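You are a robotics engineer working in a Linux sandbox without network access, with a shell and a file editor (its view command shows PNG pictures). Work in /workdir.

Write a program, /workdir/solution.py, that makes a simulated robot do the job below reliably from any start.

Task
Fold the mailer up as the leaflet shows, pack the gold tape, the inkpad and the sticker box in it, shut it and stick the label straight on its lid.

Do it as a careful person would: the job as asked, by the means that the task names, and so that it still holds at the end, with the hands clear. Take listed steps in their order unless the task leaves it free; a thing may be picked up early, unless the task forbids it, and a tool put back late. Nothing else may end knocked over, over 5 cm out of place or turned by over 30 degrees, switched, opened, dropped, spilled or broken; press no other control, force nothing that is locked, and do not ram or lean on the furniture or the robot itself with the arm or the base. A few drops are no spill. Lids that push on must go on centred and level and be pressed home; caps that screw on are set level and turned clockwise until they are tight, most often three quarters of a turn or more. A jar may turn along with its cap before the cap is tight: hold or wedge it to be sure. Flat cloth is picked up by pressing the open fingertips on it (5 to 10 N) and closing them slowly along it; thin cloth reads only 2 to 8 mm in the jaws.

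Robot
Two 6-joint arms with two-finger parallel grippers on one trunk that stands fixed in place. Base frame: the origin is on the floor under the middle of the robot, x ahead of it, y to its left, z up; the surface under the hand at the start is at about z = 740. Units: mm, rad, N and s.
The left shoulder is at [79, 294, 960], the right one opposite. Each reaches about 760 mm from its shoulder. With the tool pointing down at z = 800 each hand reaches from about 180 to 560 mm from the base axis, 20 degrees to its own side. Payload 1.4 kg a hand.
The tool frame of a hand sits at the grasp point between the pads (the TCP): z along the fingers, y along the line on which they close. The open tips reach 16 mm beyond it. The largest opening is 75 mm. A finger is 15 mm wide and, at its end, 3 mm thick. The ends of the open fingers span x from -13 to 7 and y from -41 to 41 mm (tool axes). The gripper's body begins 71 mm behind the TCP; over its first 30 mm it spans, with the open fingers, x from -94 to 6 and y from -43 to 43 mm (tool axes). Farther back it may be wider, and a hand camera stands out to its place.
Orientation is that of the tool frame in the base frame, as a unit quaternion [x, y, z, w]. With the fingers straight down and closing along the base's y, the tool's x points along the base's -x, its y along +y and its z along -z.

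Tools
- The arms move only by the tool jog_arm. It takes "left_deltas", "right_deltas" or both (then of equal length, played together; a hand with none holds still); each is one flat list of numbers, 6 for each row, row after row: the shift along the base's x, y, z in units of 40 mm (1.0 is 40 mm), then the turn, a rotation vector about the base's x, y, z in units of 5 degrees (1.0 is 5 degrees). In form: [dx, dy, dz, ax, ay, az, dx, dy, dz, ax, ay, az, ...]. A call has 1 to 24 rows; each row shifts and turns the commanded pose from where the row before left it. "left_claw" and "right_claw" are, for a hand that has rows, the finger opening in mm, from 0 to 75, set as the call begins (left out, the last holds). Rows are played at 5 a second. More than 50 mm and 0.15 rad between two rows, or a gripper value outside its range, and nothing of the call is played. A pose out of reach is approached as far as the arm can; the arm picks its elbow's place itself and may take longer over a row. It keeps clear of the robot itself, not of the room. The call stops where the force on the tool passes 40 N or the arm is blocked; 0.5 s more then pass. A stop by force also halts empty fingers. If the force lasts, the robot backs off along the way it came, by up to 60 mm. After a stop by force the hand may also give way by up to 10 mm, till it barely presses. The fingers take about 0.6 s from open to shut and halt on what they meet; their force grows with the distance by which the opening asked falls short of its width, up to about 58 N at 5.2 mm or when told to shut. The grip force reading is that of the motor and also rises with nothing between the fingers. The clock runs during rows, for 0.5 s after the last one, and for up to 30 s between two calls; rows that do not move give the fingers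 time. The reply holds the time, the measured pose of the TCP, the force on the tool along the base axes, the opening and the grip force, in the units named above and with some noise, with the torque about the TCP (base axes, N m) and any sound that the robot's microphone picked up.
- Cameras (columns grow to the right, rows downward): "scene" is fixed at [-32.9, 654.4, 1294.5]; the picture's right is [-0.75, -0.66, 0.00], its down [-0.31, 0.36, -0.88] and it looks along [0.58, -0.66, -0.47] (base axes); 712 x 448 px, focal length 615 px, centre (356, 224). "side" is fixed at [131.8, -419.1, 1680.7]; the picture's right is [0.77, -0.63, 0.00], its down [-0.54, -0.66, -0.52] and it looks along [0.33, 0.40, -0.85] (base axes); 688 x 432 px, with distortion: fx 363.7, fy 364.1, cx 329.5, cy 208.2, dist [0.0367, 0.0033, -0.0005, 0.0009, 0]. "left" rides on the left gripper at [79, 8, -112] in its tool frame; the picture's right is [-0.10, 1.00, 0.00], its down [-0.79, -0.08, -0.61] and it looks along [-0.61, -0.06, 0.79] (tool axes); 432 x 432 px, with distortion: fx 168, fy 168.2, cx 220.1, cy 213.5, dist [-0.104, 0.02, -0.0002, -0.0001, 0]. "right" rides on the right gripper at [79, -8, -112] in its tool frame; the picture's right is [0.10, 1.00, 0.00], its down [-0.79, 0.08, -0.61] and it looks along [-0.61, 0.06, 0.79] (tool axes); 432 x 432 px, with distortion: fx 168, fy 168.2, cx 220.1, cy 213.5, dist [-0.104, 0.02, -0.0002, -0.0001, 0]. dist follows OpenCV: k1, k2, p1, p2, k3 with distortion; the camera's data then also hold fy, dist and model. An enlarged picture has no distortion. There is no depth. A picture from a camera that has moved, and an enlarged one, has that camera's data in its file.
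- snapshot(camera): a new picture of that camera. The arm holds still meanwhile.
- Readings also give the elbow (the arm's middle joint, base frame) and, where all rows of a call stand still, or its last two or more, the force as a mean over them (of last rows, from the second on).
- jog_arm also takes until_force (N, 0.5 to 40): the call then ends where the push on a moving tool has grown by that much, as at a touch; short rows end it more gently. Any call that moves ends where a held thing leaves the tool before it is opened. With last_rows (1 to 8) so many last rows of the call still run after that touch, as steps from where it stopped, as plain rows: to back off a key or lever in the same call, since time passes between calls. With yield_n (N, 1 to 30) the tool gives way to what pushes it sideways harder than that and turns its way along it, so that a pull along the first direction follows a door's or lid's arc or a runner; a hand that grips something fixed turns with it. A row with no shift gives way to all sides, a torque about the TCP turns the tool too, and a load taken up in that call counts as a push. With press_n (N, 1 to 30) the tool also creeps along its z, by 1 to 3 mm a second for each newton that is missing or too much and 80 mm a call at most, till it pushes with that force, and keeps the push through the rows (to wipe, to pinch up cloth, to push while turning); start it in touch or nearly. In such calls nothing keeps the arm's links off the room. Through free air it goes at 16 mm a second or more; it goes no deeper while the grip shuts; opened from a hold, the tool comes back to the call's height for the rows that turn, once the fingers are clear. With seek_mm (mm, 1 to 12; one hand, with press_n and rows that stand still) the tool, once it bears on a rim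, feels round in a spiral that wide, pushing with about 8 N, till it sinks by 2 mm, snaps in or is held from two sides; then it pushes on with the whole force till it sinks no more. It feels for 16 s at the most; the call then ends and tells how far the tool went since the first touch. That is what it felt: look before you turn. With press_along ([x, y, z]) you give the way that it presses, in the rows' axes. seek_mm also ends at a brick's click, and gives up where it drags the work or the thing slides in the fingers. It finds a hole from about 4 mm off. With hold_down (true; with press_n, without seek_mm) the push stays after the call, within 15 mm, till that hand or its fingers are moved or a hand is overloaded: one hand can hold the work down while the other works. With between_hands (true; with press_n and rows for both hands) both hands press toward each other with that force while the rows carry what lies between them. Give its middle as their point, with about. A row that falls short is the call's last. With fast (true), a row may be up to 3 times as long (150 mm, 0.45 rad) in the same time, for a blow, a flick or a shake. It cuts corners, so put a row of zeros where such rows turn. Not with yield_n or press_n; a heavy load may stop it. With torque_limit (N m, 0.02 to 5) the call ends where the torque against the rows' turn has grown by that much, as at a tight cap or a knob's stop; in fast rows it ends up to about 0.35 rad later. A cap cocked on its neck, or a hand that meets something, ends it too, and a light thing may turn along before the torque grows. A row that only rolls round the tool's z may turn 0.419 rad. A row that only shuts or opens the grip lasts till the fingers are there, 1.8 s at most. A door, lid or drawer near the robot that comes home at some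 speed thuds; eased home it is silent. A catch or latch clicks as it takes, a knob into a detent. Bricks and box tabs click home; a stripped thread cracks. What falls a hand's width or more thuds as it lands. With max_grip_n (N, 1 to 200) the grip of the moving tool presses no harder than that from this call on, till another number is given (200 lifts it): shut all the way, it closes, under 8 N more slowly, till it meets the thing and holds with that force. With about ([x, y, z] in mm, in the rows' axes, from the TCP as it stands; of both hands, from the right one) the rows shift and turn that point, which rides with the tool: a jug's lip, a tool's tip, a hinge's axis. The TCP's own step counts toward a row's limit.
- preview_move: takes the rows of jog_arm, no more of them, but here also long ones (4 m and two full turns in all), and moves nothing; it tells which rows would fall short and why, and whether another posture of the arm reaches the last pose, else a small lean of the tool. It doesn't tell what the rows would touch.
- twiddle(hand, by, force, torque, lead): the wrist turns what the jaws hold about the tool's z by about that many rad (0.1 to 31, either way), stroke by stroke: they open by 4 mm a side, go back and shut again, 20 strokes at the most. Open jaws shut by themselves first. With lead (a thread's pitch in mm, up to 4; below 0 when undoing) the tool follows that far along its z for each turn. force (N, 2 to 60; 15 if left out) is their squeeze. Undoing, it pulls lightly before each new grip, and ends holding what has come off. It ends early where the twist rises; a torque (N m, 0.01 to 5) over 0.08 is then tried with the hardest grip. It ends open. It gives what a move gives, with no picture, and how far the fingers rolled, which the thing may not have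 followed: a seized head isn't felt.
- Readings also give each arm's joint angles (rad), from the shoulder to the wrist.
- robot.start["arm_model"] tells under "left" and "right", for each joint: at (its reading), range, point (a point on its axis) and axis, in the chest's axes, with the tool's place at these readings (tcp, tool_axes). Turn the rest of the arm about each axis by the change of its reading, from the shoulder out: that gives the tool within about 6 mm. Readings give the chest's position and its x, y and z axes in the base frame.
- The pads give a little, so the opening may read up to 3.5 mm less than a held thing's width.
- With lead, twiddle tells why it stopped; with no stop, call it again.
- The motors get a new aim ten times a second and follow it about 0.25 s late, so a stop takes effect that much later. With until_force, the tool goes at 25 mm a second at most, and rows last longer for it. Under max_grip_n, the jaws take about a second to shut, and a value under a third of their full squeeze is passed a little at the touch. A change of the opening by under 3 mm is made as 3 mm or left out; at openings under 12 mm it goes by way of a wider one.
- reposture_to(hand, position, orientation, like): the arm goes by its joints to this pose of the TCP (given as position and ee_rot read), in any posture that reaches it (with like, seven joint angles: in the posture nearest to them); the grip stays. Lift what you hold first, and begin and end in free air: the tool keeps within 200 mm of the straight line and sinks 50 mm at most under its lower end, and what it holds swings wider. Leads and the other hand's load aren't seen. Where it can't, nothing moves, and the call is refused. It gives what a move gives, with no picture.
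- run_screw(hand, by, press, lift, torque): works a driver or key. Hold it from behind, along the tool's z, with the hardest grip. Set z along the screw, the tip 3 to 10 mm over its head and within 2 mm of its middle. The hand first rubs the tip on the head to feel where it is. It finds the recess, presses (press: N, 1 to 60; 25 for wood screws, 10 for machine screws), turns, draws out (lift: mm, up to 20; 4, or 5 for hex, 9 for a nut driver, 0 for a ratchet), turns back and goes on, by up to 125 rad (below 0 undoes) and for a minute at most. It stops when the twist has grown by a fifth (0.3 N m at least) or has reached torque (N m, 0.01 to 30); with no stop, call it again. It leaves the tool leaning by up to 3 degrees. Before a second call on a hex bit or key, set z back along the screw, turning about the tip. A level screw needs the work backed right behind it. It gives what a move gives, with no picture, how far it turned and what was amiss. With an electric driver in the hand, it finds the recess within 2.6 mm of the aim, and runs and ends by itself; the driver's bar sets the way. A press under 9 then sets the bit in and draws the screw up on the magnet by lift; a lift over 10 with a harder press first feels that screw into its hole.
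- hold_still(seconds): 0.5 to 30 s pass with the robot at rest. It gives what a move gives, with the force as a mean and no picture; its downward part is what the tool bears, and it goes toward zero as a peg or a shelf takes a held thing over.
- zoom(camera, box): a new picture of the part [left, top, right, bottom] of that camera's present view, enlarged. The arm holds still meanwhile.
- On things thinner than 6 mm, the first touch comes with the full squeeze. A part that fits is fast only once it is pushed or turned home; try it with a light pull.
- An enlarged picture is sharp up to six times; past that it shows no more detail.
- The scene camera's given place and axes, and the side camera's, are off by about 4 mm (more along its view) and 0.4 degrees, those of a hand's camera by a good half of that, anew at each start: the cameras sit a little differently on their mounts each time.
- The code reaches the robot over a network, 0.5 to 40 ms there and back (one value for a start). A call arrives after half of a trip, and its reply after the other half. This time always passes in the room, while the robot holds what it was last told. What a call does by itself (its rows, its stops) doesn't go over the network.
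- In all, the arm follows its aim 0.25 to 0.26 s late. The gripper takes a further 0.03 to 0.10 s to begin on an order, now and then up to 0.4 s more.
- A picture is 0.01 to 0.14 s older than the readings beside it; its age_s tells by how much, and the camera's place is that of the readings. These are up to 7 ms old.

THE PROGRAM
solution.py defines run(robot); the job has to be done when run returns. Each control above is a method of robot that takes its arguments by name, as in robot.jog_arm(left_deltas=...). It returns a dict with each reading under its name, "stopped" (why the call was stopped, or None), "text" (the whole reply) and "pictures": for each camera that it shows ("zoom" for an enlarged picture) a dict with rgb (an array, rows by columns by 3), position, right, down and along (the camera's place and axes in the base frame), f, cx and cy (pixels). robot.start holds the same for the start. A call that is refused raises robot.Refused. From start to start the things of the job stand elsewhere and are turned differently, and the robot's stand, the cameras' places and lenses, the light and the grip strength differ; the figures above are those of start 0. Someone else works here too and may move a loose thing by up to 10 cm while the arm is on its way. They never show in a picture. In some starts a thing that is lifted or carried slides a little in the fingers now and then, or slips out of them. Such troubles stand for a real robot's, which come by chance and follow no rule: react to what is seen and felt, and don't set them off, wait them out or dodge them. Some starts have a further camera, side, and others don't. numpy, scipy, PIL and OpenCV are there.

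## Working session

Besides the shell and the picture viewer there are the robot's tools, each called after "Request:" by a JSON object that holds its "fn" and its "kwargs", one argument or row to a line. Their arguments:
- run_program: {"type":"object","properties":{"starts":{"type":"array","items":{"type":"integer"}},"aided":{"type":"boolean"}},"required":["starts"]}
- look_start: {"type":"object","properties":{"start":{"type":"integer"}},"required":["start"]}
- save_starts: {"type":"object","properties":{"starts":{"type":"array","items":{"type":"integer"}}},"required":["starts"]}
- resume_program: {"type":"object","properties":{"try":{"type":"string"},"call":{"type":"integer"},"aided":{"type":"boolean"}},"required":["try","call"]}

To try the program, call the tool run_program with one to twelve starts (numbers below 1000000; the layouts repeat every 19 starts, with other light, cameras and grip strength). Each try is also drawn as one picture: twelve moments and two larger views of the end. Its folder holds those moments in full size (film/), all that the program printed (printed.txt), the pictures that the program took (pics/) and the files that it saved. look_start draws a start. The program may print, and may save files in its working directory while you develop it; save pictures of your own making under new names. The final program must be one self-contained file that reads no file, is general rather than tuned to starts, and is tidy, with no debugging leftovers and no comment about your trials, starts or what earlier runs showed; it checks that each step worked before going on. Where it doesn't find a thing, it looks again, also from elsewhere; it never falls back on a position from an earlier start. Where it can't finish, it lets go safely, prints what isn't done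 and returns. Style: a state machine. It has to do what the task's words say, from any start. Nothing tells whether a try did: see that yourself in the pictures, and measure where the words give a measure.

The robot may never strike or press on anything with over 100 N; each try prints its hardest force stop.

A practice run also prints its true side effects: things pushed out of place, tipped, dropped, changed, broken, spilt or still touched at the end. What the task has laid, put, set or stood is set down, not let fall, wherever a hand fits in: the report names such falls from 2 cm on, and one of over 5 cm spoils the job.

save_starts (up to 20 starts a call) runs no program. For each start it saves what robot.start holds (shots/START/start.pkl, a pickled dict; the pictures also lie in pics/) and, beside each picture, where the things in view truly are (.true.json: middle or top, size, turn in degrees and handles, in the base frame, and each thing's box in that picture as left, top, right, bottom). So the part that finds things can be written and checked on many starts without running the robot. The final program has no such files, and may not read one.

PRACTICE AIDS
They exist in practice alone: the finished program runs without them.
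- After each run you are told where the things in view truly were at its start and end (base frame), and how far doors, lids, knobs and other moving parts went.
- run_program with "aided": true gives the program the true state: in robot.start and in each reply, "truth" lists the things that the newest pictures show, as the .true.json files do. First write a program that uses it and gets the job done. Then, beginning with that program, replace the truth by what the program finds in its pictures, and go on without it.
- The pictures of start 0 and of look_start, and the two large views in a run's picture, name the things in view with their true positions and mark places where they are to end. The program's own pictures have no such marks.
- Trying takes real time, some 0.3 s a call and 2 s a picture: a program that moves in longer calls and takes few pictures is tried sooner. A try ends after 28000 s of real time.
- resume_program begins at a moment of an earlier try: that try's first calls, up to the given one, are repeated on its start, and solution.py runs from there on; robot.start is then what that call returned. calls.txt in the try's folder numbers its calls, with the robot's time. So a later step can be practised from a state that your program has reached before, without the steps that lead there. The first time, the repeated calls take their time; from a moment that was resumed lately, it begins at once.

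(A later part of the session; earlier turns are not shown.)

```bash
cd /workdir && wc -l src/*.py exp/*.py tools/* && cat src/a_base.py src/b_arm.py
```

```text
   146 src/a_base.py
   319 src/b_arm.py
   106 src/c_card.py
   336 src/d_sight.py
    67 src/dev.py
   261 src/e_room.py
   208 src/f_skill.py
   316 src/g_job.py
   130 src/h_finish.py
    15 exp/an1.py
    13 exp/an10.py
    27 exp/an2.py
    27 exp/an3.py
    21 exp/an4.py
    49 exp/an5.py
     8 exp/an6.py
    26 exp/an7.py
    11 exp/an8.py
     9 exp/an9.py
    28 exp/cal.py
    87 exp/common.py
     5 exp/e1.py
     7 exp/e2.py
    17 exp/e3.py
    17 exp/fing.py
    29 exp/kin.py
     1 exp/prim.py
    26 exp/rect.py
    60 exp/vis0.py
     7 tools/build.py
    31 tools/dry.py
    10 tools/env.py
    18 tools/geo.py
     3 tools/last.sh
    12 tools/lay.py
     9 tools/lay2.py
    17 tools/mont.py
    16 tools/ov.py
     4 tools/pics.sh
    20 tools/stance.py
  2519 total
import re
from collections import namedtuple
from contextlib import contextmanager
from functools import lru_cache
from itertools import groupby

import cv2
import numpy as np
from scipy.spatial import ConvexHull
from scipy.spatial.transform import Rotation

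X, Y, Z = np.eye(3)
DEG = np.pi / 180


class Trouble(Exception):
    """A step did not work out."""


# ---------------------------------------------------------------- geometry

def vec(*values):
    return np.array(values, float)


def unit(v):
    v = np.asarray(v, float)
    return v / (np.linalg.norm(v, axis=-1, keepdims=True) + 1e-12)


def cross(a, b):
    a, b = np.asarray(a), np.asarray(b)
    return a[..., [1, 2, 0]] * b[..., [2, 0, 1]] - a[..., [2, 0, 1]] * b[..., [1, 2, 0]]


def turn(v):
    """Rotation matrix of a rotation vector."""
    angle = np.sqrt(v[0] ** 2 + v[1] ** 2 + v[2] ** 2)
    if angle < 1e-12:
        return np.eye(3)
    x, y, z = v[0] / angle, v[1] / angle, v[2] / angle
    k = np.array([[0, -z, y], [z, 0, -x], [-y, x, 0]])
    return np.eye(3) + np.sin(angle) * k + (1 - np.cos(angle)) * (k @ k)


def turn_of(m):
    """Rotation vector of a rotation matrix."""
    v = vec(m[2, 1] - m[1, 2], m[0, 2] - m[2, 0], m[1, 0] - m[0, 1]) / 2
    sine, cosine = np.linalg.norm(v), (m[0, 0] + m[1, 1] + m[2, 2] - 1) / 2
    if cosine < -0.9:
        return Rotation.from_matrix(m[:3, :3]).as_rotvec()
    return v * (np.arctan2(sine, cosine) / sine if sine > 1e-9 else 1.0)


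def frame(place=(0, 0, 0), axes=None):
    t = np.eye(4)
    t[:3, 3] = place
    if axes is not None:
        t[:3, :3] = axes
    return t


def inverse(t):
    return frame(-t[:3, :3].T @ t[:3, 3], t[:3, :3].T)


def carry(t, points):
    return np.asarray(points, float) @ t[:3, :3].T + t[:3, 3]


def about(point, v):
    """The motion that turns by the rotation vector v round a point."""
    m = turn(v)
    return frame(point - m @ point, m)


def nudge(six):
    """A small motion given as a shift in mm and a turn in mrad."""
    return frame(six[:3], turn(six[3:] / 1000))


def shifted(t, by):
    return frame(t[:3, 3] + by, t[:3, :3])


def blend(a, b, share):
    spin = turn_of(b[:3, :3] @ a[:3, :3].T)
    return frame(a[:3, 3] + share * (b[:3, 3] - a[:3, 3]), turn(share * spin) @ a[:3, :3])


def gap(a, b):
    """Distance and angle between two frames."""
    return np.linalg.norm(b[:3, 3] - a[:3, 3]), np.linalg.norm(turn_of(b[:3, :3] @ a[:3, :3].T))


def wrapped(angle, period=2 * np.pi):
    return (angle + period / 2) % period - period / 2


def heading(t):
    return np.arctan2(t[1, 0], t[0, 0])


def twist_columns(t, at):
    """How a point and the axes with it move per mm and mrad of a nudge of frame t."""
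    axes = t[:3, :3]
    out = np.zeros((6, 6))
    out[:3, :3] = axes
    out[:3, 3:] = cross(axes.T, at - t[:3, 3]).T / 1000
    out[3:, 3:] = axes / 1000
    return out


class Belief:
    """One Gaussian estimate of all that the pictures calibrate, kept in named blocks."""

    def __init__(self):
        self.mean, self.cov, self.blocks = np.zeros(0), np.zeros((0, 0)), {}

    def __getitem__(self, name):
        return self.mean[self.blocks[name]]

    def reset(self, name, mean, spread):
        mean = np.atleast_1d(np.array(mean, float))
        if name not in self.blocks:
            self.blocks[name] = slice(len(self.mean), len(self.mean) + len(mean))
            self.mean = np.pad(self.mean, (0, len(mean)))
            self.cov = np.pad(self.cov, (0, len(mean)))
        block = self.blocks[name]
        self.mean[block] = mean
        self.cov[block, :] = self.cov[:, block] = 0
        self.loosen(name, spread)

    def loosen(self, name, spread):
        block = self.blocks[name]
        self.cov[block, block] += np.diag(np.ones(block.stop - block.start) * np.square(spread))

    def learn(self, slopes, misses, noise):
        """Takes in measurements that differ from the estimate by misses."""
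        shared = self.cov @ slopes.T
        gain = shared @ np.linalg.inv(slopes @ shared + np.eye(len(misses)) * np.square(noise))
        self.mean = self.mean + gain @ misses
        self.cov = self.cov - (gain @ shared.T + shared @ gain.T) / 2

    def spread(self, name):
        return np.sqrt(np.diag(self.cov)[self.blocks[name]])


# ---------------------------------------------------------------- the robot

TIP = 16.0                      # hand frames in this program sit at the fingertips
JOINTS = [0, 1, 3, 4, 5, 6]
MID_POSTURE = vec(0.6, 0.7, 1.3, 0.8, 1.57, 0.4)
STIFFNESS = vec(80, 80, 80, 10, 10, 10)         # N m per rad
DOWN = np.diag([-1.0, 1.0, -1.0])


def hull(*levels):
    """Planes and corners of a convex solid made of rectangles (z, x0, x1, y0, y1)."""
    corners = vec(*[(x, y, z) for z, x0, x1, y0, y1 in levels for x in (x0, x1) for y in (y0, y1)])
    return np.unique(ConvexHull(corners).equations.round(6), axis=0), corners


FINGER = [hull((0, -6.5, 6, 0, 2.2), (-28, -33, 6.5, 0, 7.5)),
          hull((-28, -33, 6.5, 0, 7.5), (-54, -60, 6.5, 0, 18)),
          hull((-54, -60, 6.5, 0, 18), (-71, -94, 6.5, 0, 24), (-87, -94, 6.5, 0, 24))]
BODY = [hull((-85, -94, 6, -43, 43), (-112, -94, 6, -43, 43)),
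        hull((-112, -96, -12, -33, 33), (-215, -78, -12, -33, 33)),
        hull((-106, 64, 104, -24, 24), (-150, 64, 104, -24, 24)),
        hull((-128, -12, 70, -14, 14), (-148, -12, 70, -14, 14))]


class Arm:
    """Kinematics of one arm, its errors as calibrated so far, and what it was last told."""

    def __init__(self, name, start, belief):
        model = start["arm_model"][name]
        chest = frame(start["chest position"], Rotation.from_matrix(np.transpose(start["chest axes"])).as_matrix())
        self.name, self.side, self.belief = name, (1 if name == "left" else -1), belief
        self.zero = vec(*model["at"])[JOINTS]
        self.limits = vec(*model["range"])[JOINTS]
        self.points = carry(chest, vec(*model["point"])[JOINTS])
        self.axes = unit(vec(*model["axis"])[JOINTS]) @ chest[:3, :3].T
        self.tool = chest @ frame(model["tcp"], Rotation.from_matrix(np.transpose(model["tool_axes"])).as_matrix())
        self.mount = frame(-TIP * Z) @ inverse(self.tool) @ camera_frame(start["pictures"][name])
        self.q, self.aim, self.sent = self.zero.copy(), self.zero.copy(), self.zero.copy()
        self.way = np.zeros(6)                                  # how each joint last turned
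        self.drag = np.tile(vec(8, 20, 16, 11, 13, 12) / 1000, (2, 1))  # lag by friction, down and up
        self.lean = np.zeros(6)                                 # which way each command leads
        self.push, self.force = np.zeros(3), np.zeros(3)
        self.claw = self.width = start[name + "_grip_width"]
        self.cargo = []                                         # what the hand carries, as solids in its frame
        self.adrift = False                                     # the robot's own aim is not known exactly
        belief.reset(name + " zero", [0, 5, 2, 0, 0, 0], [6, 10, 10, 47, 28, 28])
        belief.reset(name + " gain", np.zeros(6), [1.5, 1.5, 3, 5, 2.5, 1.5])
        belief.reset(name + " sag", [0, 0.64, 0.25, 7.5, 13, 0], [0.01, 0.3, 0.5, 2.7, 2, 0.01])
        belief.reset(name + " play", [3, 1.45, 0.5, 1.05, 1.2, 1.1], [0.4, 0.4, 0.1, 0.2, 0.1, 0.1])
        belief.reset(name + " foot", [0, 0, -2, 0, -17, 0], [25, 25, 25, 3, 8, 4])
        belief.reset(name + " lens", np.zeros(6), [2, 2, 2.6, 4, 4, 4])
        home = self.solve(frame([340, self.points[0, 1], 840], DOWN), self.zero)
        tcp = carry(self.linkage(home + self.error(home, 0))[0], -TIP * Z)
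        belief.learn(self.sway(home, np.zeros(6), tcp)[:3], self.chain(home)[0][:3, 3] - tcp, 1.8)

    def chain(self, q):
        """The TCP frame, joint axes and joint points as the robot itself reckons them."""
        t, axes, points = np.eye(4), np.empty((6, 3)), np.empty((6, 3))
        for i in range(6):
            axes[i], points[i] = t[:3, :3] @ self.axes[i], t[:3, :3] @ self.points[i] + t[:3, 3]
            t = t @ about(self.points[i], self.axes[i] * (q[i] - self.zero[i]))
        return t @ self.tool, axes, points

    def load(self, q):
        """Rough torque of the arm's own weight on each joint."""
        t, axes, points = self.chain(q)
        centres = vec(points[0], points[1:3].mean(0), points[2:4].mean(0), points[3], points[5],
                      carry(t, [-35, 0, -90]))
        weights = vec(0, 15, 10, 4.5, 4, 7)[:, None]
        moments = np.cumsum((centres * weights)[::-1], 0)[::-1] - points * np.cumsum(weights[::-1], 0)[::-1]
        return (cross(moments, -Z) * axes).sum(1) / 1000

    def error(self, q, way):
        b, n = self.belief, self.name
        return (b[n + " zero"] + b[n + " gain"] * (q - MID_POSTURE) + b[n + " sag"] * self.load(q)
                - b[n + " play"] * way) / 1000

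    def linkage(self, angles):
        """Fingertip frame, axes and points for the angles that the links truly have."""
        foot = frame(self.points[0]) @ nudge(self.belief[self.name + " foot"]) @ frame(-self.points[0])
        t, axes, points = self.chain(angles)
        return foot @ t @ frame(TIP * Z), axes @ foot[:3, :3].T, carry(foot, points)

    def sway(self, q, way, point):
        """How a point riding on the hand shifts and turns with each number of the belief."""
        blocks, out = self.belief.blocks, np.zeros((6, len(self.belief.mean)))
        _, axes, points = self.linkage(q + self.error(q, way))
        joints = np.vstack([cross(axes, point - points).T, axes.T]) / 1000
        for block, factor in (("zero", 1), ("gain", q - MID_POSTURE), ("sag", self.load(q)), ("play", -way)):
            out[:, blocks[self.name + " " + block]] = joints * factor
        out[:, blocks[self.name + " foot"]] = twist_columns(frame(self.points[0]), point)
        return out

    def hand(self):
        """Where the fingertips truly are."""
        return self.linkage(self.q + self.error(self.q, self.way))[0]

    def goal(self):
        """Where the fingertips were last told to be."""
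        return self.linkage(self.aim + self.error(self.aim, 0))[0]

    def solve(self, target, seed=None):
        """Joint readings that bring the fingertips to a frame, or None."""
        if seed is None:
            wrist = carry(target, [-44, 0, -185]) - self.points[0]
            swing = -self.side * np.arctan2(wrist[1], wrist[0])
            seed = vec(swing, 0.6, 1.4, 0.8, 1.57, wrapped(self.side * turn_of(target[:3, :3] @ DOWN)[2] + swing))
        angles = seed + self.error(seed, 0)
        for _ in range(14):
            t, axes, points = self.linkage(angles)
            miss = np.r_[target[:3, 3] - t[:3, 3], 200 * turn_of(target[:3, :3] @ t[:3, :3].T)]
            if abs(miss).max() < 0.03:
                q = angles - self.error(angles - self.error(angles, 0), 0)
                return q if self.room(q) > 0.04 else None
            j = np.vstack([cross(axes, t[:3, 3] - points).T, 200 * axes.T])
            step = np.linalg.solve(j.T @ j + 4 * np.eye(6), j.T @ miss)
            angles = angles + step * min(1, 0.5 / abs(step).max())
            angles = np.clip(angles, self.limits[:, 0] - 0.1, self.limits[:, 1] + 0.1)
            angles[2] = max(angles[2], 0.3)
        return None

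    def room(self, q):
        """How far the nearest joint is from its end."""
        return min((q - self.limits[:, 0]).min(), (self.limits[:, 1] - q).min(), q[2] - 0.3)

    @staticmethod
    def solids(t, width):
        """The hand's convex parts at frame t, each as (frame, planes, corners)."""
        parts = [(t, *solid) for solid in BODY]
        for side in (1, -1):
            finger = t @ frame(side * width / 2 * Y, np.diag([1.0, side, 1.0]))
            parts += [(finger, *solid) for solid in FINGER]
        return parts

    def read(self, reply):
        q = vec(*reply[self.name + "_joint angles"])[JOINTS]
        moved = abs(q - self.q) > 0.003
        pushed = abs(self.sent - q) > 0.4 * self.drag.mean(0)
        self.way = np.where(moved, np.sign(np.where(pushed, self.sent - q, q - self.q)), self.way)
        self.q, self.width = q, reply[self.name + "_grip_width"]
        self.force = vec(*reply.get(self.name + "_mean force", reply[self.name + "_wrist_force"]))

    def lead(self, way):
        """The extra command that overcomes each joint's friction."""
        return np.where(way > 0, self.drag[1], self.drag[0]) * way

    def levers(self, q):
        t, axes, points = self.chain(q)
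        return cross(axes, carry(t, TIP * Z) - points)

    def strain(self, q, push):
        """The extra command that makes the fingertips push with a force."""
        return self.levers(q) @ push / 1000 / STIFFNESS if push.any() else np.zeros(6)

    def force_for(self, shift):
        """The force that the soft joints build up over a shift of the fingertips."""
        levers = self.levers(self.aim)
        return np.linalg.solve(levers.T @ (levers / STIFFNESS[:, None]) / 1000, shift)


def camera_frame(picture):
    axes = np.transpose([picture["right"], picture["down"], picture["along"]])
    return frame(picture["position"], Rotation.from_matrix(axes).as_matrix())


class Rig:
    """Moves the fingertips of one or both arms along paths given in the true base frame."""

    def __init__(self, robot, belief):
        self.robot, self.belief = robot, belief
        self.left, self.right = (Arm(name, robot.start, belief) for name in ("left", "right"))
        self.arms, self.clicks = (self.left, self.right), 0

    def other(self, arm):
        return self.right if arm is self.left else self.left

    def send(self, orders, claws=None, **options):
        """Plays rows of joint commands, given per arm."""
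        claws = claws or {}
        count = max(len(rows) for rows in orders.values())
        tracks = {arm: [arm.sent] + list(rows) + [rows[-1]] * (count - len(rows)) for arm, rows in orders.items()}
        steps = {arm: [] for arm in tracks}
        for k in range(count):
            gaps = [gap(arm.chain(t[k])[0], arm.chain(t[k + 1])[0]) for arm, t in tracks.items()]
            pieces = int(max(max(d / 47, a / 0.142) for d, a in gaps)) + 1
            for arm, t in tracks.items():
                steps[arm] += [t[k] + (t[k + 1] - t[k]) * (i + 1) / pieces for i in range(pieces)]
        while len(next(iter(steps.values()))):
            call = dict(options)
            for arm, rows in steps.items():
                deltas, before = [], arm.chain(arm.sent)[0]
                for q in rows[:24]:
                    after = arm.chain(q)[0]
                    deltas += list((after[:3, 3] - before[:3, 3]) / 40)
                    deltas += list(turn_of(after[:3, :3] @ before[:3, :3].T) / (5 * DEG))
                    before, arm.sent = after, q
                call[arm.name + "_deltas"] = [float(d) for d in deltas]
                if claws.get(arm, arm.claw) != arm.claw:
                    call[arm.name + "_claw"] = arm.claw = float(claws[arm])
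            reply, played = self.hear(self.robot.jog_arm(**call)), 24
            if "left the tool" in (reply["stopped"] or ""):      # card that gives way in the jaws reads like that, too
                row = re.search(r"row (\d+)", reply["stopped"])
                played = max(int(row.group(1)) - 1, 1) if row else 24
                for arm, rows in steps.items():
                    arm.sent = arm.q.copy()
                    rows += rows[-1:] * max(0, played + 2 - len(rows))
            elif reply["stopped"] or "out of reach" in reply["text"]:
                for arm in steps:
                    arm.sent, arm.aim, arm.push, arm.lean = arm.q.copy(), arm.q.copy(), np.zeros(3), np.zeros(6)
                    arm.adrift = not reply["stopped"]
                raise Trouble("a move was stopped: %s" % (reply["stopped"] or "out of reach"))
            steps = {arm: rows[played:] for arm, rows in steps.items()}

    def hear(self, reply):
        for arm in self.arms:
            arm.read(reply)
        self.clicks += "click" in reply["text"]
        return reply

    def trace(self, paths, speed, ease=True):
        """Joint readings, row by row, along straight lines through each arm's frames."""
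        rows = {arm: [arm.aim] for arm in paths}
        before = {arm: arm.goal() for arm in paths}
        for k in range(max(len(path) for path in paths.values())):
            after = {arm: path[min(k, len(path) - 1)] for arm, path in paths.items()}
            gaps = [gap(before[arm], after[arm]) for arm in paths]
            count = int(max(max(d / (speed / 5), a / min(0.13, speed / 600)) for d, a in gaps) + 0.99) or 1
            for arm in paths:
                for i in range(count):
                    q = arm.solve(blend(before[arm], after[arm], (i + 1) / count), rows[arm][-1])
                    if q is None:
                        raise Trouble("the %s hand cannot reach %s" % (arm.name, after[arm][:3, 3].round()))
                    rows[arm].append(q)
            before = after
        step = max(max(d, 150 * a) for d, a in gaps) / count
        while ease and step > 3.5:
            step *= 0.4
            for qs in rows.values():
                qs.insert(-1, 0.4 * qs[-2] + 0.6 * qs[-1])
        return rows

    def play(self, rows, claws=None, rest=0, pushes=None, **options):
        """Runs joint rows with the lead that friction and play call for, easing into the given pushes."""
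        orders = {}
        for arm, qs in rows.items():
            orders[arm], push = [], np.asarray((pushes or {}).get(arm, arm.push), float)
            push = np.linspace(arm.push, push, len(qs)) if push.ndim == 1 else push
            for k in range(1, len(qs)):
                arm.lean = np.clip(arm.lean + (qs[k] - qs[k - 1]) / 0.0005, -1, 1)
                slack = arm.lean * self.belief[arm.name + " play"] / 1000
                strain = arm.strain(qs[k], push[k])
                orders[arm].append(qs[k] + arm.lead(arm.lean) + slack + strain)
            orders[arm] += orders[arm][-1:] * rest
            arm.aim, arm.push = qs[-1], push[-1]
        self.send(orders, claws, **options)

    def move(self, arm, *path, speed=120, claw=None, rest=0, push=None, **options):
        self.play(self.trace({arm: path}, speed), None if claw is None else {arm: claw}, rest,
                  None if push is None else {arm: push}, **options)

    def glide(self, arm, steps, speed=50, claw=None, rest=0, **options):
        """Goes through pairs of a frame and the push to exert there, without a halt."""
        rows, pushes, start = [arm.aim], [arm.push], arm.aim
        for target, push in steps:
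            part = self.trace({arm: [target]}, speed, False)[arm][1:]
            pushes += list(np.linspace(pushes[-1], push, len(part) + 1)[1:])
            rows += part
            arm.aim = rows[-1]
        arm.aim = start
        self.play({arm: rows}, None if claw is None else {arm: claw}, rest, {arm: np.array(pushes)}, **options)

    def move_both(self, paths, speed=120, claws=None, rest=0, pushes=None):
        self.play(self.trace(paths, speed), claws, rest, pushes)

    def press(self, arm, push, rows=3, rest=0):
        """Changes the push of fingertips that already touch something."""
        arm.lean = np.zeros(6)
        self.play({arm: [arm.aim] * (rows + 1)}, None, rest, {arm: push})

    def strive(self, arm, limit, within=1.5, tries=4):
        """Pushes harder, up to a limit, till the fingertips are where they were told to be."""
        for _ in range(tries):
            miss = arm.goal()[:3, 3] - arm.hand()[:3, 3]
            if np.linalg.norm(miss) < within:
                return True
            push = arm.push + arm.force_for(miss)
            self.play({arm: [arm.aim] * 3}, None, 1, {arm: push * min(1, limit / np.linalg.norm(push))})
        return False

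    def grip(self, arm, width, rows=3, **options):
        self.send({arm: [arm.sent] * rows}, {arm: width}, **options)

    def learn_drag(self, arm):
        """After a move through free air, notes how far each joint has stayed behind."""
        lag = arm.sent - arm.q
        for j in np.flatnonzero(abs(arm.lean) == 1):
            up = int(arm.lean[j] > 0)
            seen = np.clip(lag[j] if up else -lag[j], 0.6 * arm.drag[up, j], 1.8 * arm.drag[up, j])
            arm.drag[up, j] += 0.2 * (seen - arm.drag[up, j])

    def settle(self, *arms, within=0.8, tries=4):
        """In free air, creeps on till the fingertips are where they were told to be."""
        for _ in range(tries):
            orders = {}
            for arm in arms:
                distance, angle = gap(arm.hand(), arm.goal())
                if distance < within and angle < 0.02:
                    continue
                miss = arm.aim - arm.q + arm.way * self.belief[arm.name + " play"] / 1000
                way = np.sign(miss)
                onward = way * (arm.sent - arm.q) > 0.5 * arm.drag.mean(0)
                order = np.where(onward, arm.sent + miss, arm.q + miss + 0.85 * arm.lead(way))
                order = np.clip(order, arm.aim - 1.5 * arm.drag[0] - 0.004, arm.aim + 1.5 * arm.drag[1] + 0.004)
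                orders[arm] = [np.where(abs(miss) > 0.0008, order, arm.sent)] * 2
            if not orders:
                return
            self.send(orders)
```

```bash
cd /workdir && cat src/c_card.py src/d_sight.py
```

```text
# ---------------------------------------------------------------- the mailer
# Its frame lies on the board under the middle of its floor: x toward the lid, y to the left.
# The floor and the back wall are both reckoned as hinged to the board, along the crease that they share.

CARD = 3.0


def mirrored(half):
    return half + [(x, -y) for x, y in half[::-1] if y]


class Panel:
    """A stiff piece of the blank, hinged to its parent; its outline is that of the flat blank."""

    def __init__(self, name, parent, pivot, axis, outline):
        self.name, self.parent = name, parent
        self.pivot, self.axis = vec(*pivot, CARD / 2), vec(*axis)
        self.outline = vec(*outline)
        if cv2.contourArea(self.outline.astype("f4"), True) < 0:
            self.outline = self.outline[::-1]
        self.corner = self.outline.min(0) - 2
        self.mask = np.zeros((2 * (self.outline.max(0) + 2 - self.corner)).astype(int)[::-1], np.uint8)
        cv2.fillPoly(self.mask, [np.round(2 * (self.outline - self.corner)).astype(np.int32)], 1)

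    def covers(self, points):
        cell = np.clip(np.round(2 * (points[:, :2] - self.corner)), 0, vec(*self.mask.shape[::-1]) - 1).astype(int)
        return self.mask[cell[:, 1], cell[:, 0]] > 0


def blank():
    notch = [(-91.3, 0), (-92.1, 4.2), (-94.5, 7.8), (-98.1, 10.2), (-102.3, 11)]
    flap = [(202.3, 74.5), (227, 74.5), (234.6, 72.7), (240.8, 68.2), (245, 62), (247, 54.5)]
    ear = [(54.5, 87.4), (54.5, 130.5), (58.5, 134.7), (85, 134.7), (98.6, 109), (100.4, 87.4)]
    wing = [(105, 79.4), (108, 90.5), (117.8, 102.3), (133, 113.4), (147.5, 121.1), (181.2, 121.1), (195.4, 79.4)]
    panels = [Panel("floor", None, (51.5, 0), Y, mirrored([(-51.5, 90.9), (51.5, 90.9)])),
              Panel("front", "floor", (-51.5, 0), Y, mirrored(notch + [(-102.3, 87.4), (-51.5, 87.4)])),
              Panel("back", None, (51.5, 0), -Y, mirrored([(51.5, 87.4), (102.3, 87.4)])),
              Panel("lid", "back", (102.3, 0), -Y, mirrored([(102.3, 79.4), (202.3, 79.4)])),
              Panel("flap", "lid", (202.3, 0), -Y, mirrored(flap))]
    for side, s in (("left ", 1), ("right ", -1)):
        for name, parent, outline in (
                ("front ear", "front", [(-x, y) for x, y in ear]),
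                ("back ear", "back", ear),
                ("wing", "lid", wing),
                ("outer", "floor", [(-51.5, 90.9), (-53, 97), (-53, 141.9), (53, 141.9), (53, 97), (51.5, 90.9)]),
                ("top", side + "outer", [(-48.5, 141.9), (-48.5, 148.5), (48.5, 148.5), (48.5, 141.9)]),
                ("inner", side + "top", [(-48.5, 148.5), (-45.8, 197.5), (45.8, 197.5), (48.5, 148.5)])):
            panels.append(Panel(side + name, parent, (0, s * outline[0][1]), s * X, [(x, s * y) for x, y in outline]))
    return {panel.name: panel for panel in panels}


PANELS = blank()
HINGES = list(PANELS)


def rim_of(panel):
    """Points along a panel's outline, their outward normals, and which lie on a cut edge."""
    points, normals = [], []
    for a, b in zip(panel.outline, np.roll(panel.outline, -1, 0)):
        length = np.linalg.norm(b - a)
        if length > 7:
            along = (b - a) / length
            for s in np.linspace(2.5, length - 2.5, max(2, int(length / 3.5))):
                points.append([*(a + s * along), CARD / 2])
                normals.append([along[1], -along[0], 0])
    points, normals = vec(*points), vec(*normals)
    kin = [p for p in PANELS.values() if p.parent == panel.name or p.name == (panel.parent or "floor")]
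    kin += [PANELS["back"]] * (panel.name == "floor")
    cut = ~np.any([p.covers(points + 0.8 * normals) for p in kin], 0)
    return points, normals, cut


def loop_of(panel):
    """A panel's outline in short pieces."""
    corners = np.c_[panel.outline, np.full(len(panel.outline), CARD / 2)]
    return np.vstack([np.linspace(a, b, int(np.linalg.norm(b - a) / 25) + 1, False)
                      for a, b in zip(corners, np.roll(corners, -1, 0))])


RIMS = {name: rim_of(panel) for name, panel in PANELS.items()}
LOOPS = {name: loop_of(panel) for name, panel in PANELS.items()}
LOOP_ENDS = np.cumsum([len(loop) for loop in LOOPS.values()])[:-1]


def panel_frames(base, angles):
    """For each panel, the motion from the flat blank to where it is at these hinge angles."""
    frames = {None: base}
    for name in HINGES:
        panel = PANELS[name]
        frames[name] = frames[panel.parent] @ about(panel.pivot, panel.axis * angles.get(name, 0) * DEG)
    return frames


def card_depth(frames, eye, rays, skip=None):
    """How far each ray runs, in its own lengths, till it meets a panel."""
    depth = np.full(len(rays), np.inf)
    for k, (name, panel) in enumerate(PANELS.items()):
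        start, ways = carry(inverse(frames[name]), eye), rays @ frames[name][:3, :3]
        reach = (CARD / 2 - start[2]) / np.where(abs(ways[:, 2]) < 1e-9, 1e-9, ways[:, 2])
        hit = (reach > 0) & (reach < depth) & panel.covers(start + reach[:, None] * ways)
        if skip is not None:
            hit &= skip != k
        depth[hit] = reach[hit]
    return depth


# ---------------------------------------------------------------- sight

class View:
    """A picture, with the camera and the arms as they stood when it was taken."""

    def __init__(self, rig, camera, picture):
        self.rig, self.belief, self.camera = rig, rig.belief, camera
        self.rgb = np.asarray(picture["rgb"]).astype(np.float32)
        self.size = vec(*self.rgb.shape[1::-1])
        self.focal = vec(picture["f"], picture.get("fy", picture["f"]))
        self.centre = vec(picture["cx"], picture["cy"]) - 0.5
        self.dist = vec(*picture["dist"]) if picture.get("dist") is not None else np.zeros(5)
        self.given = camera_frame(picture)
        self.arm = next((arm for arm in rig.arms if arm.name == camera), None)
        if camera + " lens" not in self.belief.blocks:
            self.belief.reset(camera + " lens", np.zeros(6), [3, 3, 6, 5, 5, 5])
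        self.take_up()

    def take_up(self):
        """Notes how the arms stand. Each picture has a small error of its own."""
        self.postures = {arm: (arm.q.copy(), arm.way.copy(), arm.width) for arm in self.rig.arms}
        self.belief.reset(self.camera + " shake", np.zeros(6), [0.3, 0.3, 0.3, 1.5, 1.5, 1.5] if self.arm else 0.2)
        self.update()

    def update(self):
        """Places the camera by the present belief."""
        carrier = self.given
        if self.arm:
            q, way, _ = self.postures[self.arm]
            carrier = self.arm.linkage(q + self.arm.error(q, way))[0] @ nudge(self.belief[self.camera + " shake"]) @ self.arm.mount
        else:
            carrier = carrier @ nudge(self.belief[self.camera + " shake"])
        self.frame = carrier @ nudge(self.belief[self.camera + " lens"])
        self.eye = self.frame[:3, 3]

    def sway(self):
        """How the camera shifts and turns with each number of the belief."""
        blocks, out = self.belief.blocks, np.zeros((6, len(self.belief.mean)))
        if self.arm:
            out = self.arm.sway(*self.postures[self.arm][:2], self.eye)
        out[:, blocks[self.camera + " lens"]] = twist_columns(self.frame, self.eye)
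        out[:, blocks[self.camera + " shake"]] = twist_columns(self.frame @ inverse(self.arm.mount) if self.arm else self.frame, self.eye)
        return out

    def project(self, points):
        local = (np.asarray(points, float) - self.eye) @ self.frame[:3, :3]
        flat = np.clip(local[..., :2] / np.maximum(local[..., 2:], 1e-3), -8, 8)
        x, y = flat[..., 0], flat[..., 1]
        r = x * x + y * y
        k1, k2, p1, p2, k3 = self.dist
        grow = np.maximum(1 + r * (k1 + r * (k2 + r * k3)), 0.6)
        bent = np.stack([x * grow + 2 * p1 * x * y + p2 * (r + 2 * x * x),
                         y * grow + p1 * (r + 2 * y * y) + 2 * p2 * x * y], -1)
        return np.clip(self.centre + self.focal * bent, -9999, 9999)

    def rays(self, pixels):
        bent = (np.asarray(pixels, float).reshape(-1, 1, 2) - self.centre) / self.focal
        flat = cv2.undistortPoints(bent, np.eye(3), self.dist).reshape(-1, 2)
        return unit(np.c_[flat, np.ones(len(flat))]) @ self.frame[:3, :3].T

    def on_level(self, pixels, height):
        rays = self.rays(pixels)
        return self.eye + rays * ((height - self.eye[2]) / np.minimum(rays[:, 2:], -1e-3))

    def shows(self, pixels, margin=3):
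        return ((pixels >= margin) & (pixels <= self.size - 1 - margin)).all(-1)

    def sample(self, pixels, image=None):
        grid = np.asarray(pixels, np.float32)
        return cv2.remap(self.rgb if image is None else image, grid[..., 0], grid[..., 1], cv2.INTER_LINEAR,
                         borderMode=cv2.BORDER_REPLICATE)

    def hidden(self, points, margin=3.0):
        """Which points an arm hides."""
        hidden, rays = np.zeros(len(points), bool), points - self.eye
        for arm, (q, way, width) in self.postures.items():
            hand, _, joints = arm.linkage(q + arm.error(q, way))
            for k, (t, planes, _) in enumerate(arm.solids(hand, width)):
                if arm is self.arm and k in (2, 3):
                    continue
                height = planes[:, :3] @ carry(inverse(t), self.eye) + planes[:, 3] - margin
                rate = rays @ (t[:3, :3] @ planes[:, :3].T) + 1e-9
                reach = -height / rate
                enter = np.maximum(np.where(rate < 0, reach, 0).max(1), 0)
                hidden |= enter < np.minimum(np.where(rate > 0, reach, 1).min(1), 1)
            for a, b in zip(joints[:4], joints[1:5]):
                for ball in np.linspace(a, b, int(np.linalg.norm(b - a) / 35) + 2) - self.eye:
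                    share = np.clip(rays @ ball / (rays * rays).sum(1), 0, 1)
                    hidden |= np.linalg.norm(share[:, None] * rays - ball, axis=1) < 55
        return hidden

    def gradient(self, points, normals):
        """Change of each point's pixel along its normal as the point moves."""
        pixels = self.project(points)
        return np.stack([((self.project(points + 0.1 * axis) - pixels) * normals).sum(1) * 10 for axis in (X, Y, Z)], 1)

    def find_fingers(self):
        """Learns how the hand's camera sits on its mount from where it sees the open fingertips."""
        hand, steps = self.arm.hand(), np.arange(-8, 8.01, 0.1)
        slopes, misses = np.zeros((4, len(self.belief.mean))), []
        for side in (1, -1):
            tip = carry(hand, [6, side * (self.arm.width / 2 + 1.9), 0])
            up = unit(cross(self.eye - tip, hand[:3, 1]))
            across = unit(cross(self.eye - tip, up))
            patch = self.sample(self.project(tip - steps[:, None, None] * up + steps[:, None] * across))[..., 2]
            dark = patch < (np.percentile(patch[-20:], 10) + np.percentile(patch[:40], 30)) / 2
            row = np.argmax(dark.sum(1) > 14)
            if not 10 < row < 140 or not 18 < dark[row + 10].sum() < 45:
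                return False
            for way, miss in ((up, -steps[row]), (across, steps[dark[row + 5]].mean())):
                slopes[len(misses), self.belief.blocks[self.camera + " lens"]] = -way @ twist_columns(self.frame, tip)[:3]
                misses.append(miss)
        self.belief.learn(slopes, vec(*misses), 0.25)
        self.update()
        return misses


def is_pink(rgb, shaded=False):
    """Which pixels have the card's colour; in the shade over the board it is dark and bluish."""
    r, g, b = np.moveaxis(np.log(rgb + 8), -1, 0)
    return (r - g > 0.08) & (r + b - 2 * g > 0.13) & (r - b > (-0.35 if shaded else -0.06)) & (
        rgb[..., 0] > (28 if shaded else 55))


class Mailer:
    """Where the mailer is and how far each crease is bent, kept up to date from pictures."""

    def __init__(self, belief, board):
        self.belief, self.board = belief, board
        belief.reset("place", np.zeros(3), 100)
        belief.reset("level", np.zeros(3), 0.05)
        for name in HINGES:
            self.expect(name, 0, 0.05)

    def expect(self, name, angle, spread):
        self.belief.reset(name, angle, spread)

    def angle(self, name):
        return float(self.belief[name][0])

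    def angles(self):
        return {name: self.angle(name) for name in HINGES}

    @contextmanager
    def supposing(self, values):
        """For planning ahead: some angles, or the place, are other than now."""
        mean = self.belief.mean.copy()
        for name, value in values.items():
            self.belief[name][:] = value
        try:
            yield
        finally:
            self.belief.mean = mean

    @property
    def frame(self):
        (x, y, spin), (z, roll, pitch) = self.belief["place"], self.belief["level"]
        return frame([x, y, self.board + z], turn(Z * spin * DEG) @ turn(vec(roll, pitch, 0) * DEG))

    def frames(self):
        return panel_frames(self.frame, self.angles())

    def edges(self, view, frames):
        """Outline points that this view should show against something other than card."""
        owners, points, outward, tangents = [], [], [], []
        for k, (name, (rim, normals, cut)) in enumerate(RIMS.items()):
            t = frames[name]
            sight = unit(carry(inverse(t), view.eye) - rim)
            along = cross(Z, normals)
            across = unit(cross(along, sight))
            across *= np.sign((across * normals).sum(1))[:, None]
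            local = rim + CARD / 2 * np.where(cut[:, None], np.sign(sight[:, 2:]) * Z, across)
            keep = abs(sight[:, 2]) > 0.15
            owners.append(np.full(keep.sum(), k))
            points.append(carry(t, local[keep]))
            outward.append(across[keep] @ t[:3, :3].T)
            tangents.append(along[keep] @ t[:3, :3].T)
        owners, points, outward, tangents = map(np.concatenate, (owners, points, outward, tangents))
        distance = np.linalg.norm(points - view.eye, axis=1)
        pixel = (distance / view.focal[0])[:, None]
        good = view.shows(view.project(points), 5) & ~view.hidden(points)
        for inset in (0, 2):
            good &= card_depth(frames, view.eye, unit(points - inset * pixel * outward - view.eye), owners) > distance - 3
        clear = np.ones(len(points), bool)
        for reach in (1.5, 4):
            clear &= np.isinf(card_depth(frames, view.eye, unit(points + reach * pixel * outward - view.eye), owners))
        good &= clear
        return owners[good], points[good], outward[good], tangents[good]

    def slopes(self, view, frames, owners, points, normals):
        """Change of each point's pixel along its normal with each number of the belief."""
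        gradient = view.gradient(points, normals)
        slopes = -np.c_[gradient, cross(points - view.eye, gradient)] @ view.sway()
        blocks, base = self.belief.blocks, frames[None]
        moment = cross(points - base[:3, 3], gradient) * DEG
        slopes[:, blocks["place"]] = np.c_[gradient[:, :2], moment[:, 2]]
        slopes[:, blocks["level"]] = np.c_[gradient[:, 2], moment @ base[:3, :2]]
        for k, name in enumerate(PANELS):
            mine = owners == k
            while name and mine.any():
                panel, t = PANELS[name], frames[name]
                swing = cross(t[:3, :3] @ panel.axis, points[mine] - carry(t, panel.pivot))
                slopes[mine, blocks[name].start] = (swing * gradient[mine]).sum(1) * DEG
                name = panel.parent
        return slopes

    def search(self, views, rounds=6, count=60):
        """Roughly finds the place and angles, of those in doubt, at which the card best covers the pink in some views."""
        belief, random = self.belief, np.random.default_rng(0)
        numbers = np.concatenate([np.r_[belief.blocks[name]] for name in ["place"] + HINGES])
        fine = vec(2.5, 2.5, 1.5, *[4] * len(HINGES))
        spread = np.sqrt(np.diag(belief.cov))[numbers]
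        numbers, fine, spread = (values[spread > fine] for values in (numbers, fine, spread))
        if not len(numbers):
            return
        votes = [cv2.resize(np.where(is_pink(view.rgb), 1, -1.0 * (view.rgb.max(2) > 75)), None, fx=1 / 3, fy=1 / 3,
                            interpolation=cv2.INTER_AREA) for view in views]
        prior = belief.mean[numbers]

        def merit(guess):
            belief.mean[numbers] = guess
            frames = self.frames()
            points = np.vstack([carry(frames[name], LOOPS[name]) for name in HINGES])
            total = -(((guess - prior) / spread) ** 2).sum() / 2
            for view, vote in zip(views, votes):
                cover = np.zeros(vote.shape, np.uint8)
                for loop in np.split(((view.project(points) - 1) / 3 * 8).astype(np.int32), LOOP_ENDS):
                    cv2.fillPoly(cover, [loop], 1, shift=3)
                total += vote[cover > 0].sum() / 8
            return total

        guesses = prior + spread * random.standard_normal((2 * count, len(prior)))
        for _ in range(rounds):
            best = guesses[np.argsort([-merit(guess) for guess in guesses])[:count // 6]]
            guesses = best.mean(0) + (best.std(0) + fine / 4) * random.standard_normal((count, len(prior)))
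            guesses[:2] = best[0], best.mean(0)
        belief.mean[numbers] = best[:4].mean(0)
        belief.cov[numbers] = belief.cov[:, numbers] = 0
        belief.cov[numbers, numbers] = fine ** 2

    def misses(self, view, pink, shrink):
        """Where a view shows the card's outline: slopes, offsets and scatter of the points found, and the count sought."""
        frames = self.frames()
        owners, points, outward, tangents = self.edges(view, frames)
        if len(points) < 8:
            return np.zeros((0, len(self.belief.mean))), np.zeros(0), np.zeros(0), [0]
        pixels = view.project(points)
        normals = unit((view.project(points + tangents) - pixels)[:, ::-1] * [1, -1])
        normals *= np.sign(((view.project(points + outward) - pixels) * normals).sum(1))[:, None]
        slopes = self.slopes(view, frames, owners, points, normals)
        doubt = np.sqrt(((slopes @ self.belief.cov) * slopes).sum(1))
        reach = np.clip(2.5 * doubt, 0, 36) * shrink + 3
        offsets, found = find_edges(view, pink, pixels, normals, reach)
        view.marks = pixels, offsets, found  #DEV
        return slopes[found], offsets[found], np.maximum(0.7, (reach - 3) / 5)[found], [len(points)]

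    def match(self, views):
        """Fits the model to the card's outline in some views. Gives the share of the outline that then agrees."""
        belief = self.belief
        prior, stiffness = belief.mean.copy(), np.linalg.inv(belief.cov)
        pinks = [is_pink(cv2.GaussianBlur(view.rgb, (0, 0), 0.6), True).astype(np.float32) for view in views]
        for shrink in (1, 0.8, 0.6, 0.4, 0.25, 0.12, 0, 0):
            a, b, scale, sought = map(np.concatenate, zip(*[self.misses(*pair, shrink) for pair in zip(views, pinks)]))
            step = np.zeros(len(prior))
            for _ in range(6):
                weights = 1 / (scale ** 2 + (b - a @ step) ** 2) / 4
                curvature = stiffness + a.T @ (a * weights[:, None])
                step = np.linalg.solve(curvature, a.T @ (weights * b) + stiffness @ (prior - belief.mean))
            belief.mean = belief.mean + step
            for view in views:
                view.update()
        belief.cov = np.linalg.inv(curvature)
        belief.cov = (belief.cov + belief.cov.T) / 2
        return (abs(b - a @ step) < 1.5).sum() / (sought.sum() + 10)

    def track(self, views, slid):
        """Follows the mailer from where it was thought to be, searching wider while the fit is poor."""
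        belief, fits = self.belief, []
        mean, cov = belief.mean, belief.cov
        for wider in (0, 1, 2.5):
            belief.mean, belief.cov = mean.copy(), cov.copy()
            belief.loosen("place", vec(1, 1, 0.5) * (slid + 12 * wider))
            belief.reset("level", np.zeros(3), vec(0.5, 0.4, 0.4) * (0.1 if self.angle("back") < 20 else 1))
            for name in HINGES:
                belief.loosen(name, 3 + 8 * wider if self.angle(name) > 8 else min(slid / 4, 0.8))
            for view in views:
                view.update()
            self.search(views)
            fits.append((self.match(views) - 0.03 * wider, belief.mean, belief.cov))
            if fits[-1][0] > 0.7:
                break
        share, belief.mean, belief.cov = max(fits, key=lambda fit: fit[0])
        return share

    def gauge(self, views, hinge, low, high):
        """The angle, of a range, at which a panel's cut edge lies on a grey line that runs beside pink. Also how well."""
        pinks = [np.clip(np.log(cv2.GaussianBlur(view.rgb, (0, 0), 0.8) + 8) @ vec(1, -1, 0), 0.1, 0.5).astype(np.float32)
                 for view in views]
        rim, normals, cut = RIMS[hinge]
        angles, merits = np.arange(low, high + 1, 2.0), []
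        for angle in angles:
            frames = panel_frames(self.frame, {**self.angles(), hinge: angle})
            points, outward = carry(frames[hinge], rim[cut]), normals[cut] @ frames[hinge][:3, :3].T
            marks = []
            for view, pink in zip(views, pinks):
                sight, pixels = unit(points - view.eye), view.project(points)
                seen = ((sight * outward).sum(1) < -0.3) & view.shows(pixels) & ~view.hidden(points)
                seen &= card_depth(frames, view.eye, sight, HINGES.index(hinge)) > np.linalg.norm(points - view.eye, axis=1) - 3
                across = unit(cross(cross(frames[hinge][:3, 2], outward), sight))
                line = view.sample(view.project(points[:, None] + across[:, None] * vec(-3.5, -0.7, 0, 0.7, 3.5)[:, None]), pink)
                marks += list((0.3 * line[:, [0, 4]].min(1) + 0.7 * line[:, [0, 4]].max(1) - line[:, 1:4].mean(1))[seen])
            merits.append(sum(marks) / (len(marks) + 6))
        merits = np.convolve(merits, [0.25, 0.5, 0.25], "same")
        self.merits = merits  #DEV
        return angles[np.argmax(merits)], merits.max()


def find_edges(view, pink, pixels, normals, reach):
    """For each pixel, how far along its normal the pink ends, and whether it does within reach."""
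    steps = np.arange(-reach.max() - 3, reach.max() + 3.01, 0.5)
    line = pixels[:, None] + normals[:, None] * steps[:, None]
    sums = np.cumsum(view.sample(line, pink), 1)
    drop = 2 * sums[:, 6:-6] - sums[:, :-12] - sums[:, 12:]
    steps = steps[6:-6] + 0.25
    drop[(abs(steps) > reach[:, None]) | ~view.shows(line[:, 6:-6])] = 0
    best = np.argmax(drop - 1.5 * abs(steps) / reach[:, None], 1)
    found = drop[np.arange(len(best)), best] > 4
    fine = np.arange(-2.5, 2.51, 0.25)
    colours = view.sample(pixels[:, None] + normals[:, None] * (steps[best][:, None] + fine)[..., None])
    change = unit(colours[:, -1] - colours[:, 0])
    darker = colours[:, 0, 0] - colours[:, -1, 0] > 0.25 * colours[:, 0, 0]
    change[darker] = -X
    rate = np.maximum((np.diff(colours, axis=1) * change[:, None]).sum(2), 0) ** 2
    return steps[best] + rate @ (fine[1:] - 0.125) / (rate.sum(1) + 1e-6), found
```

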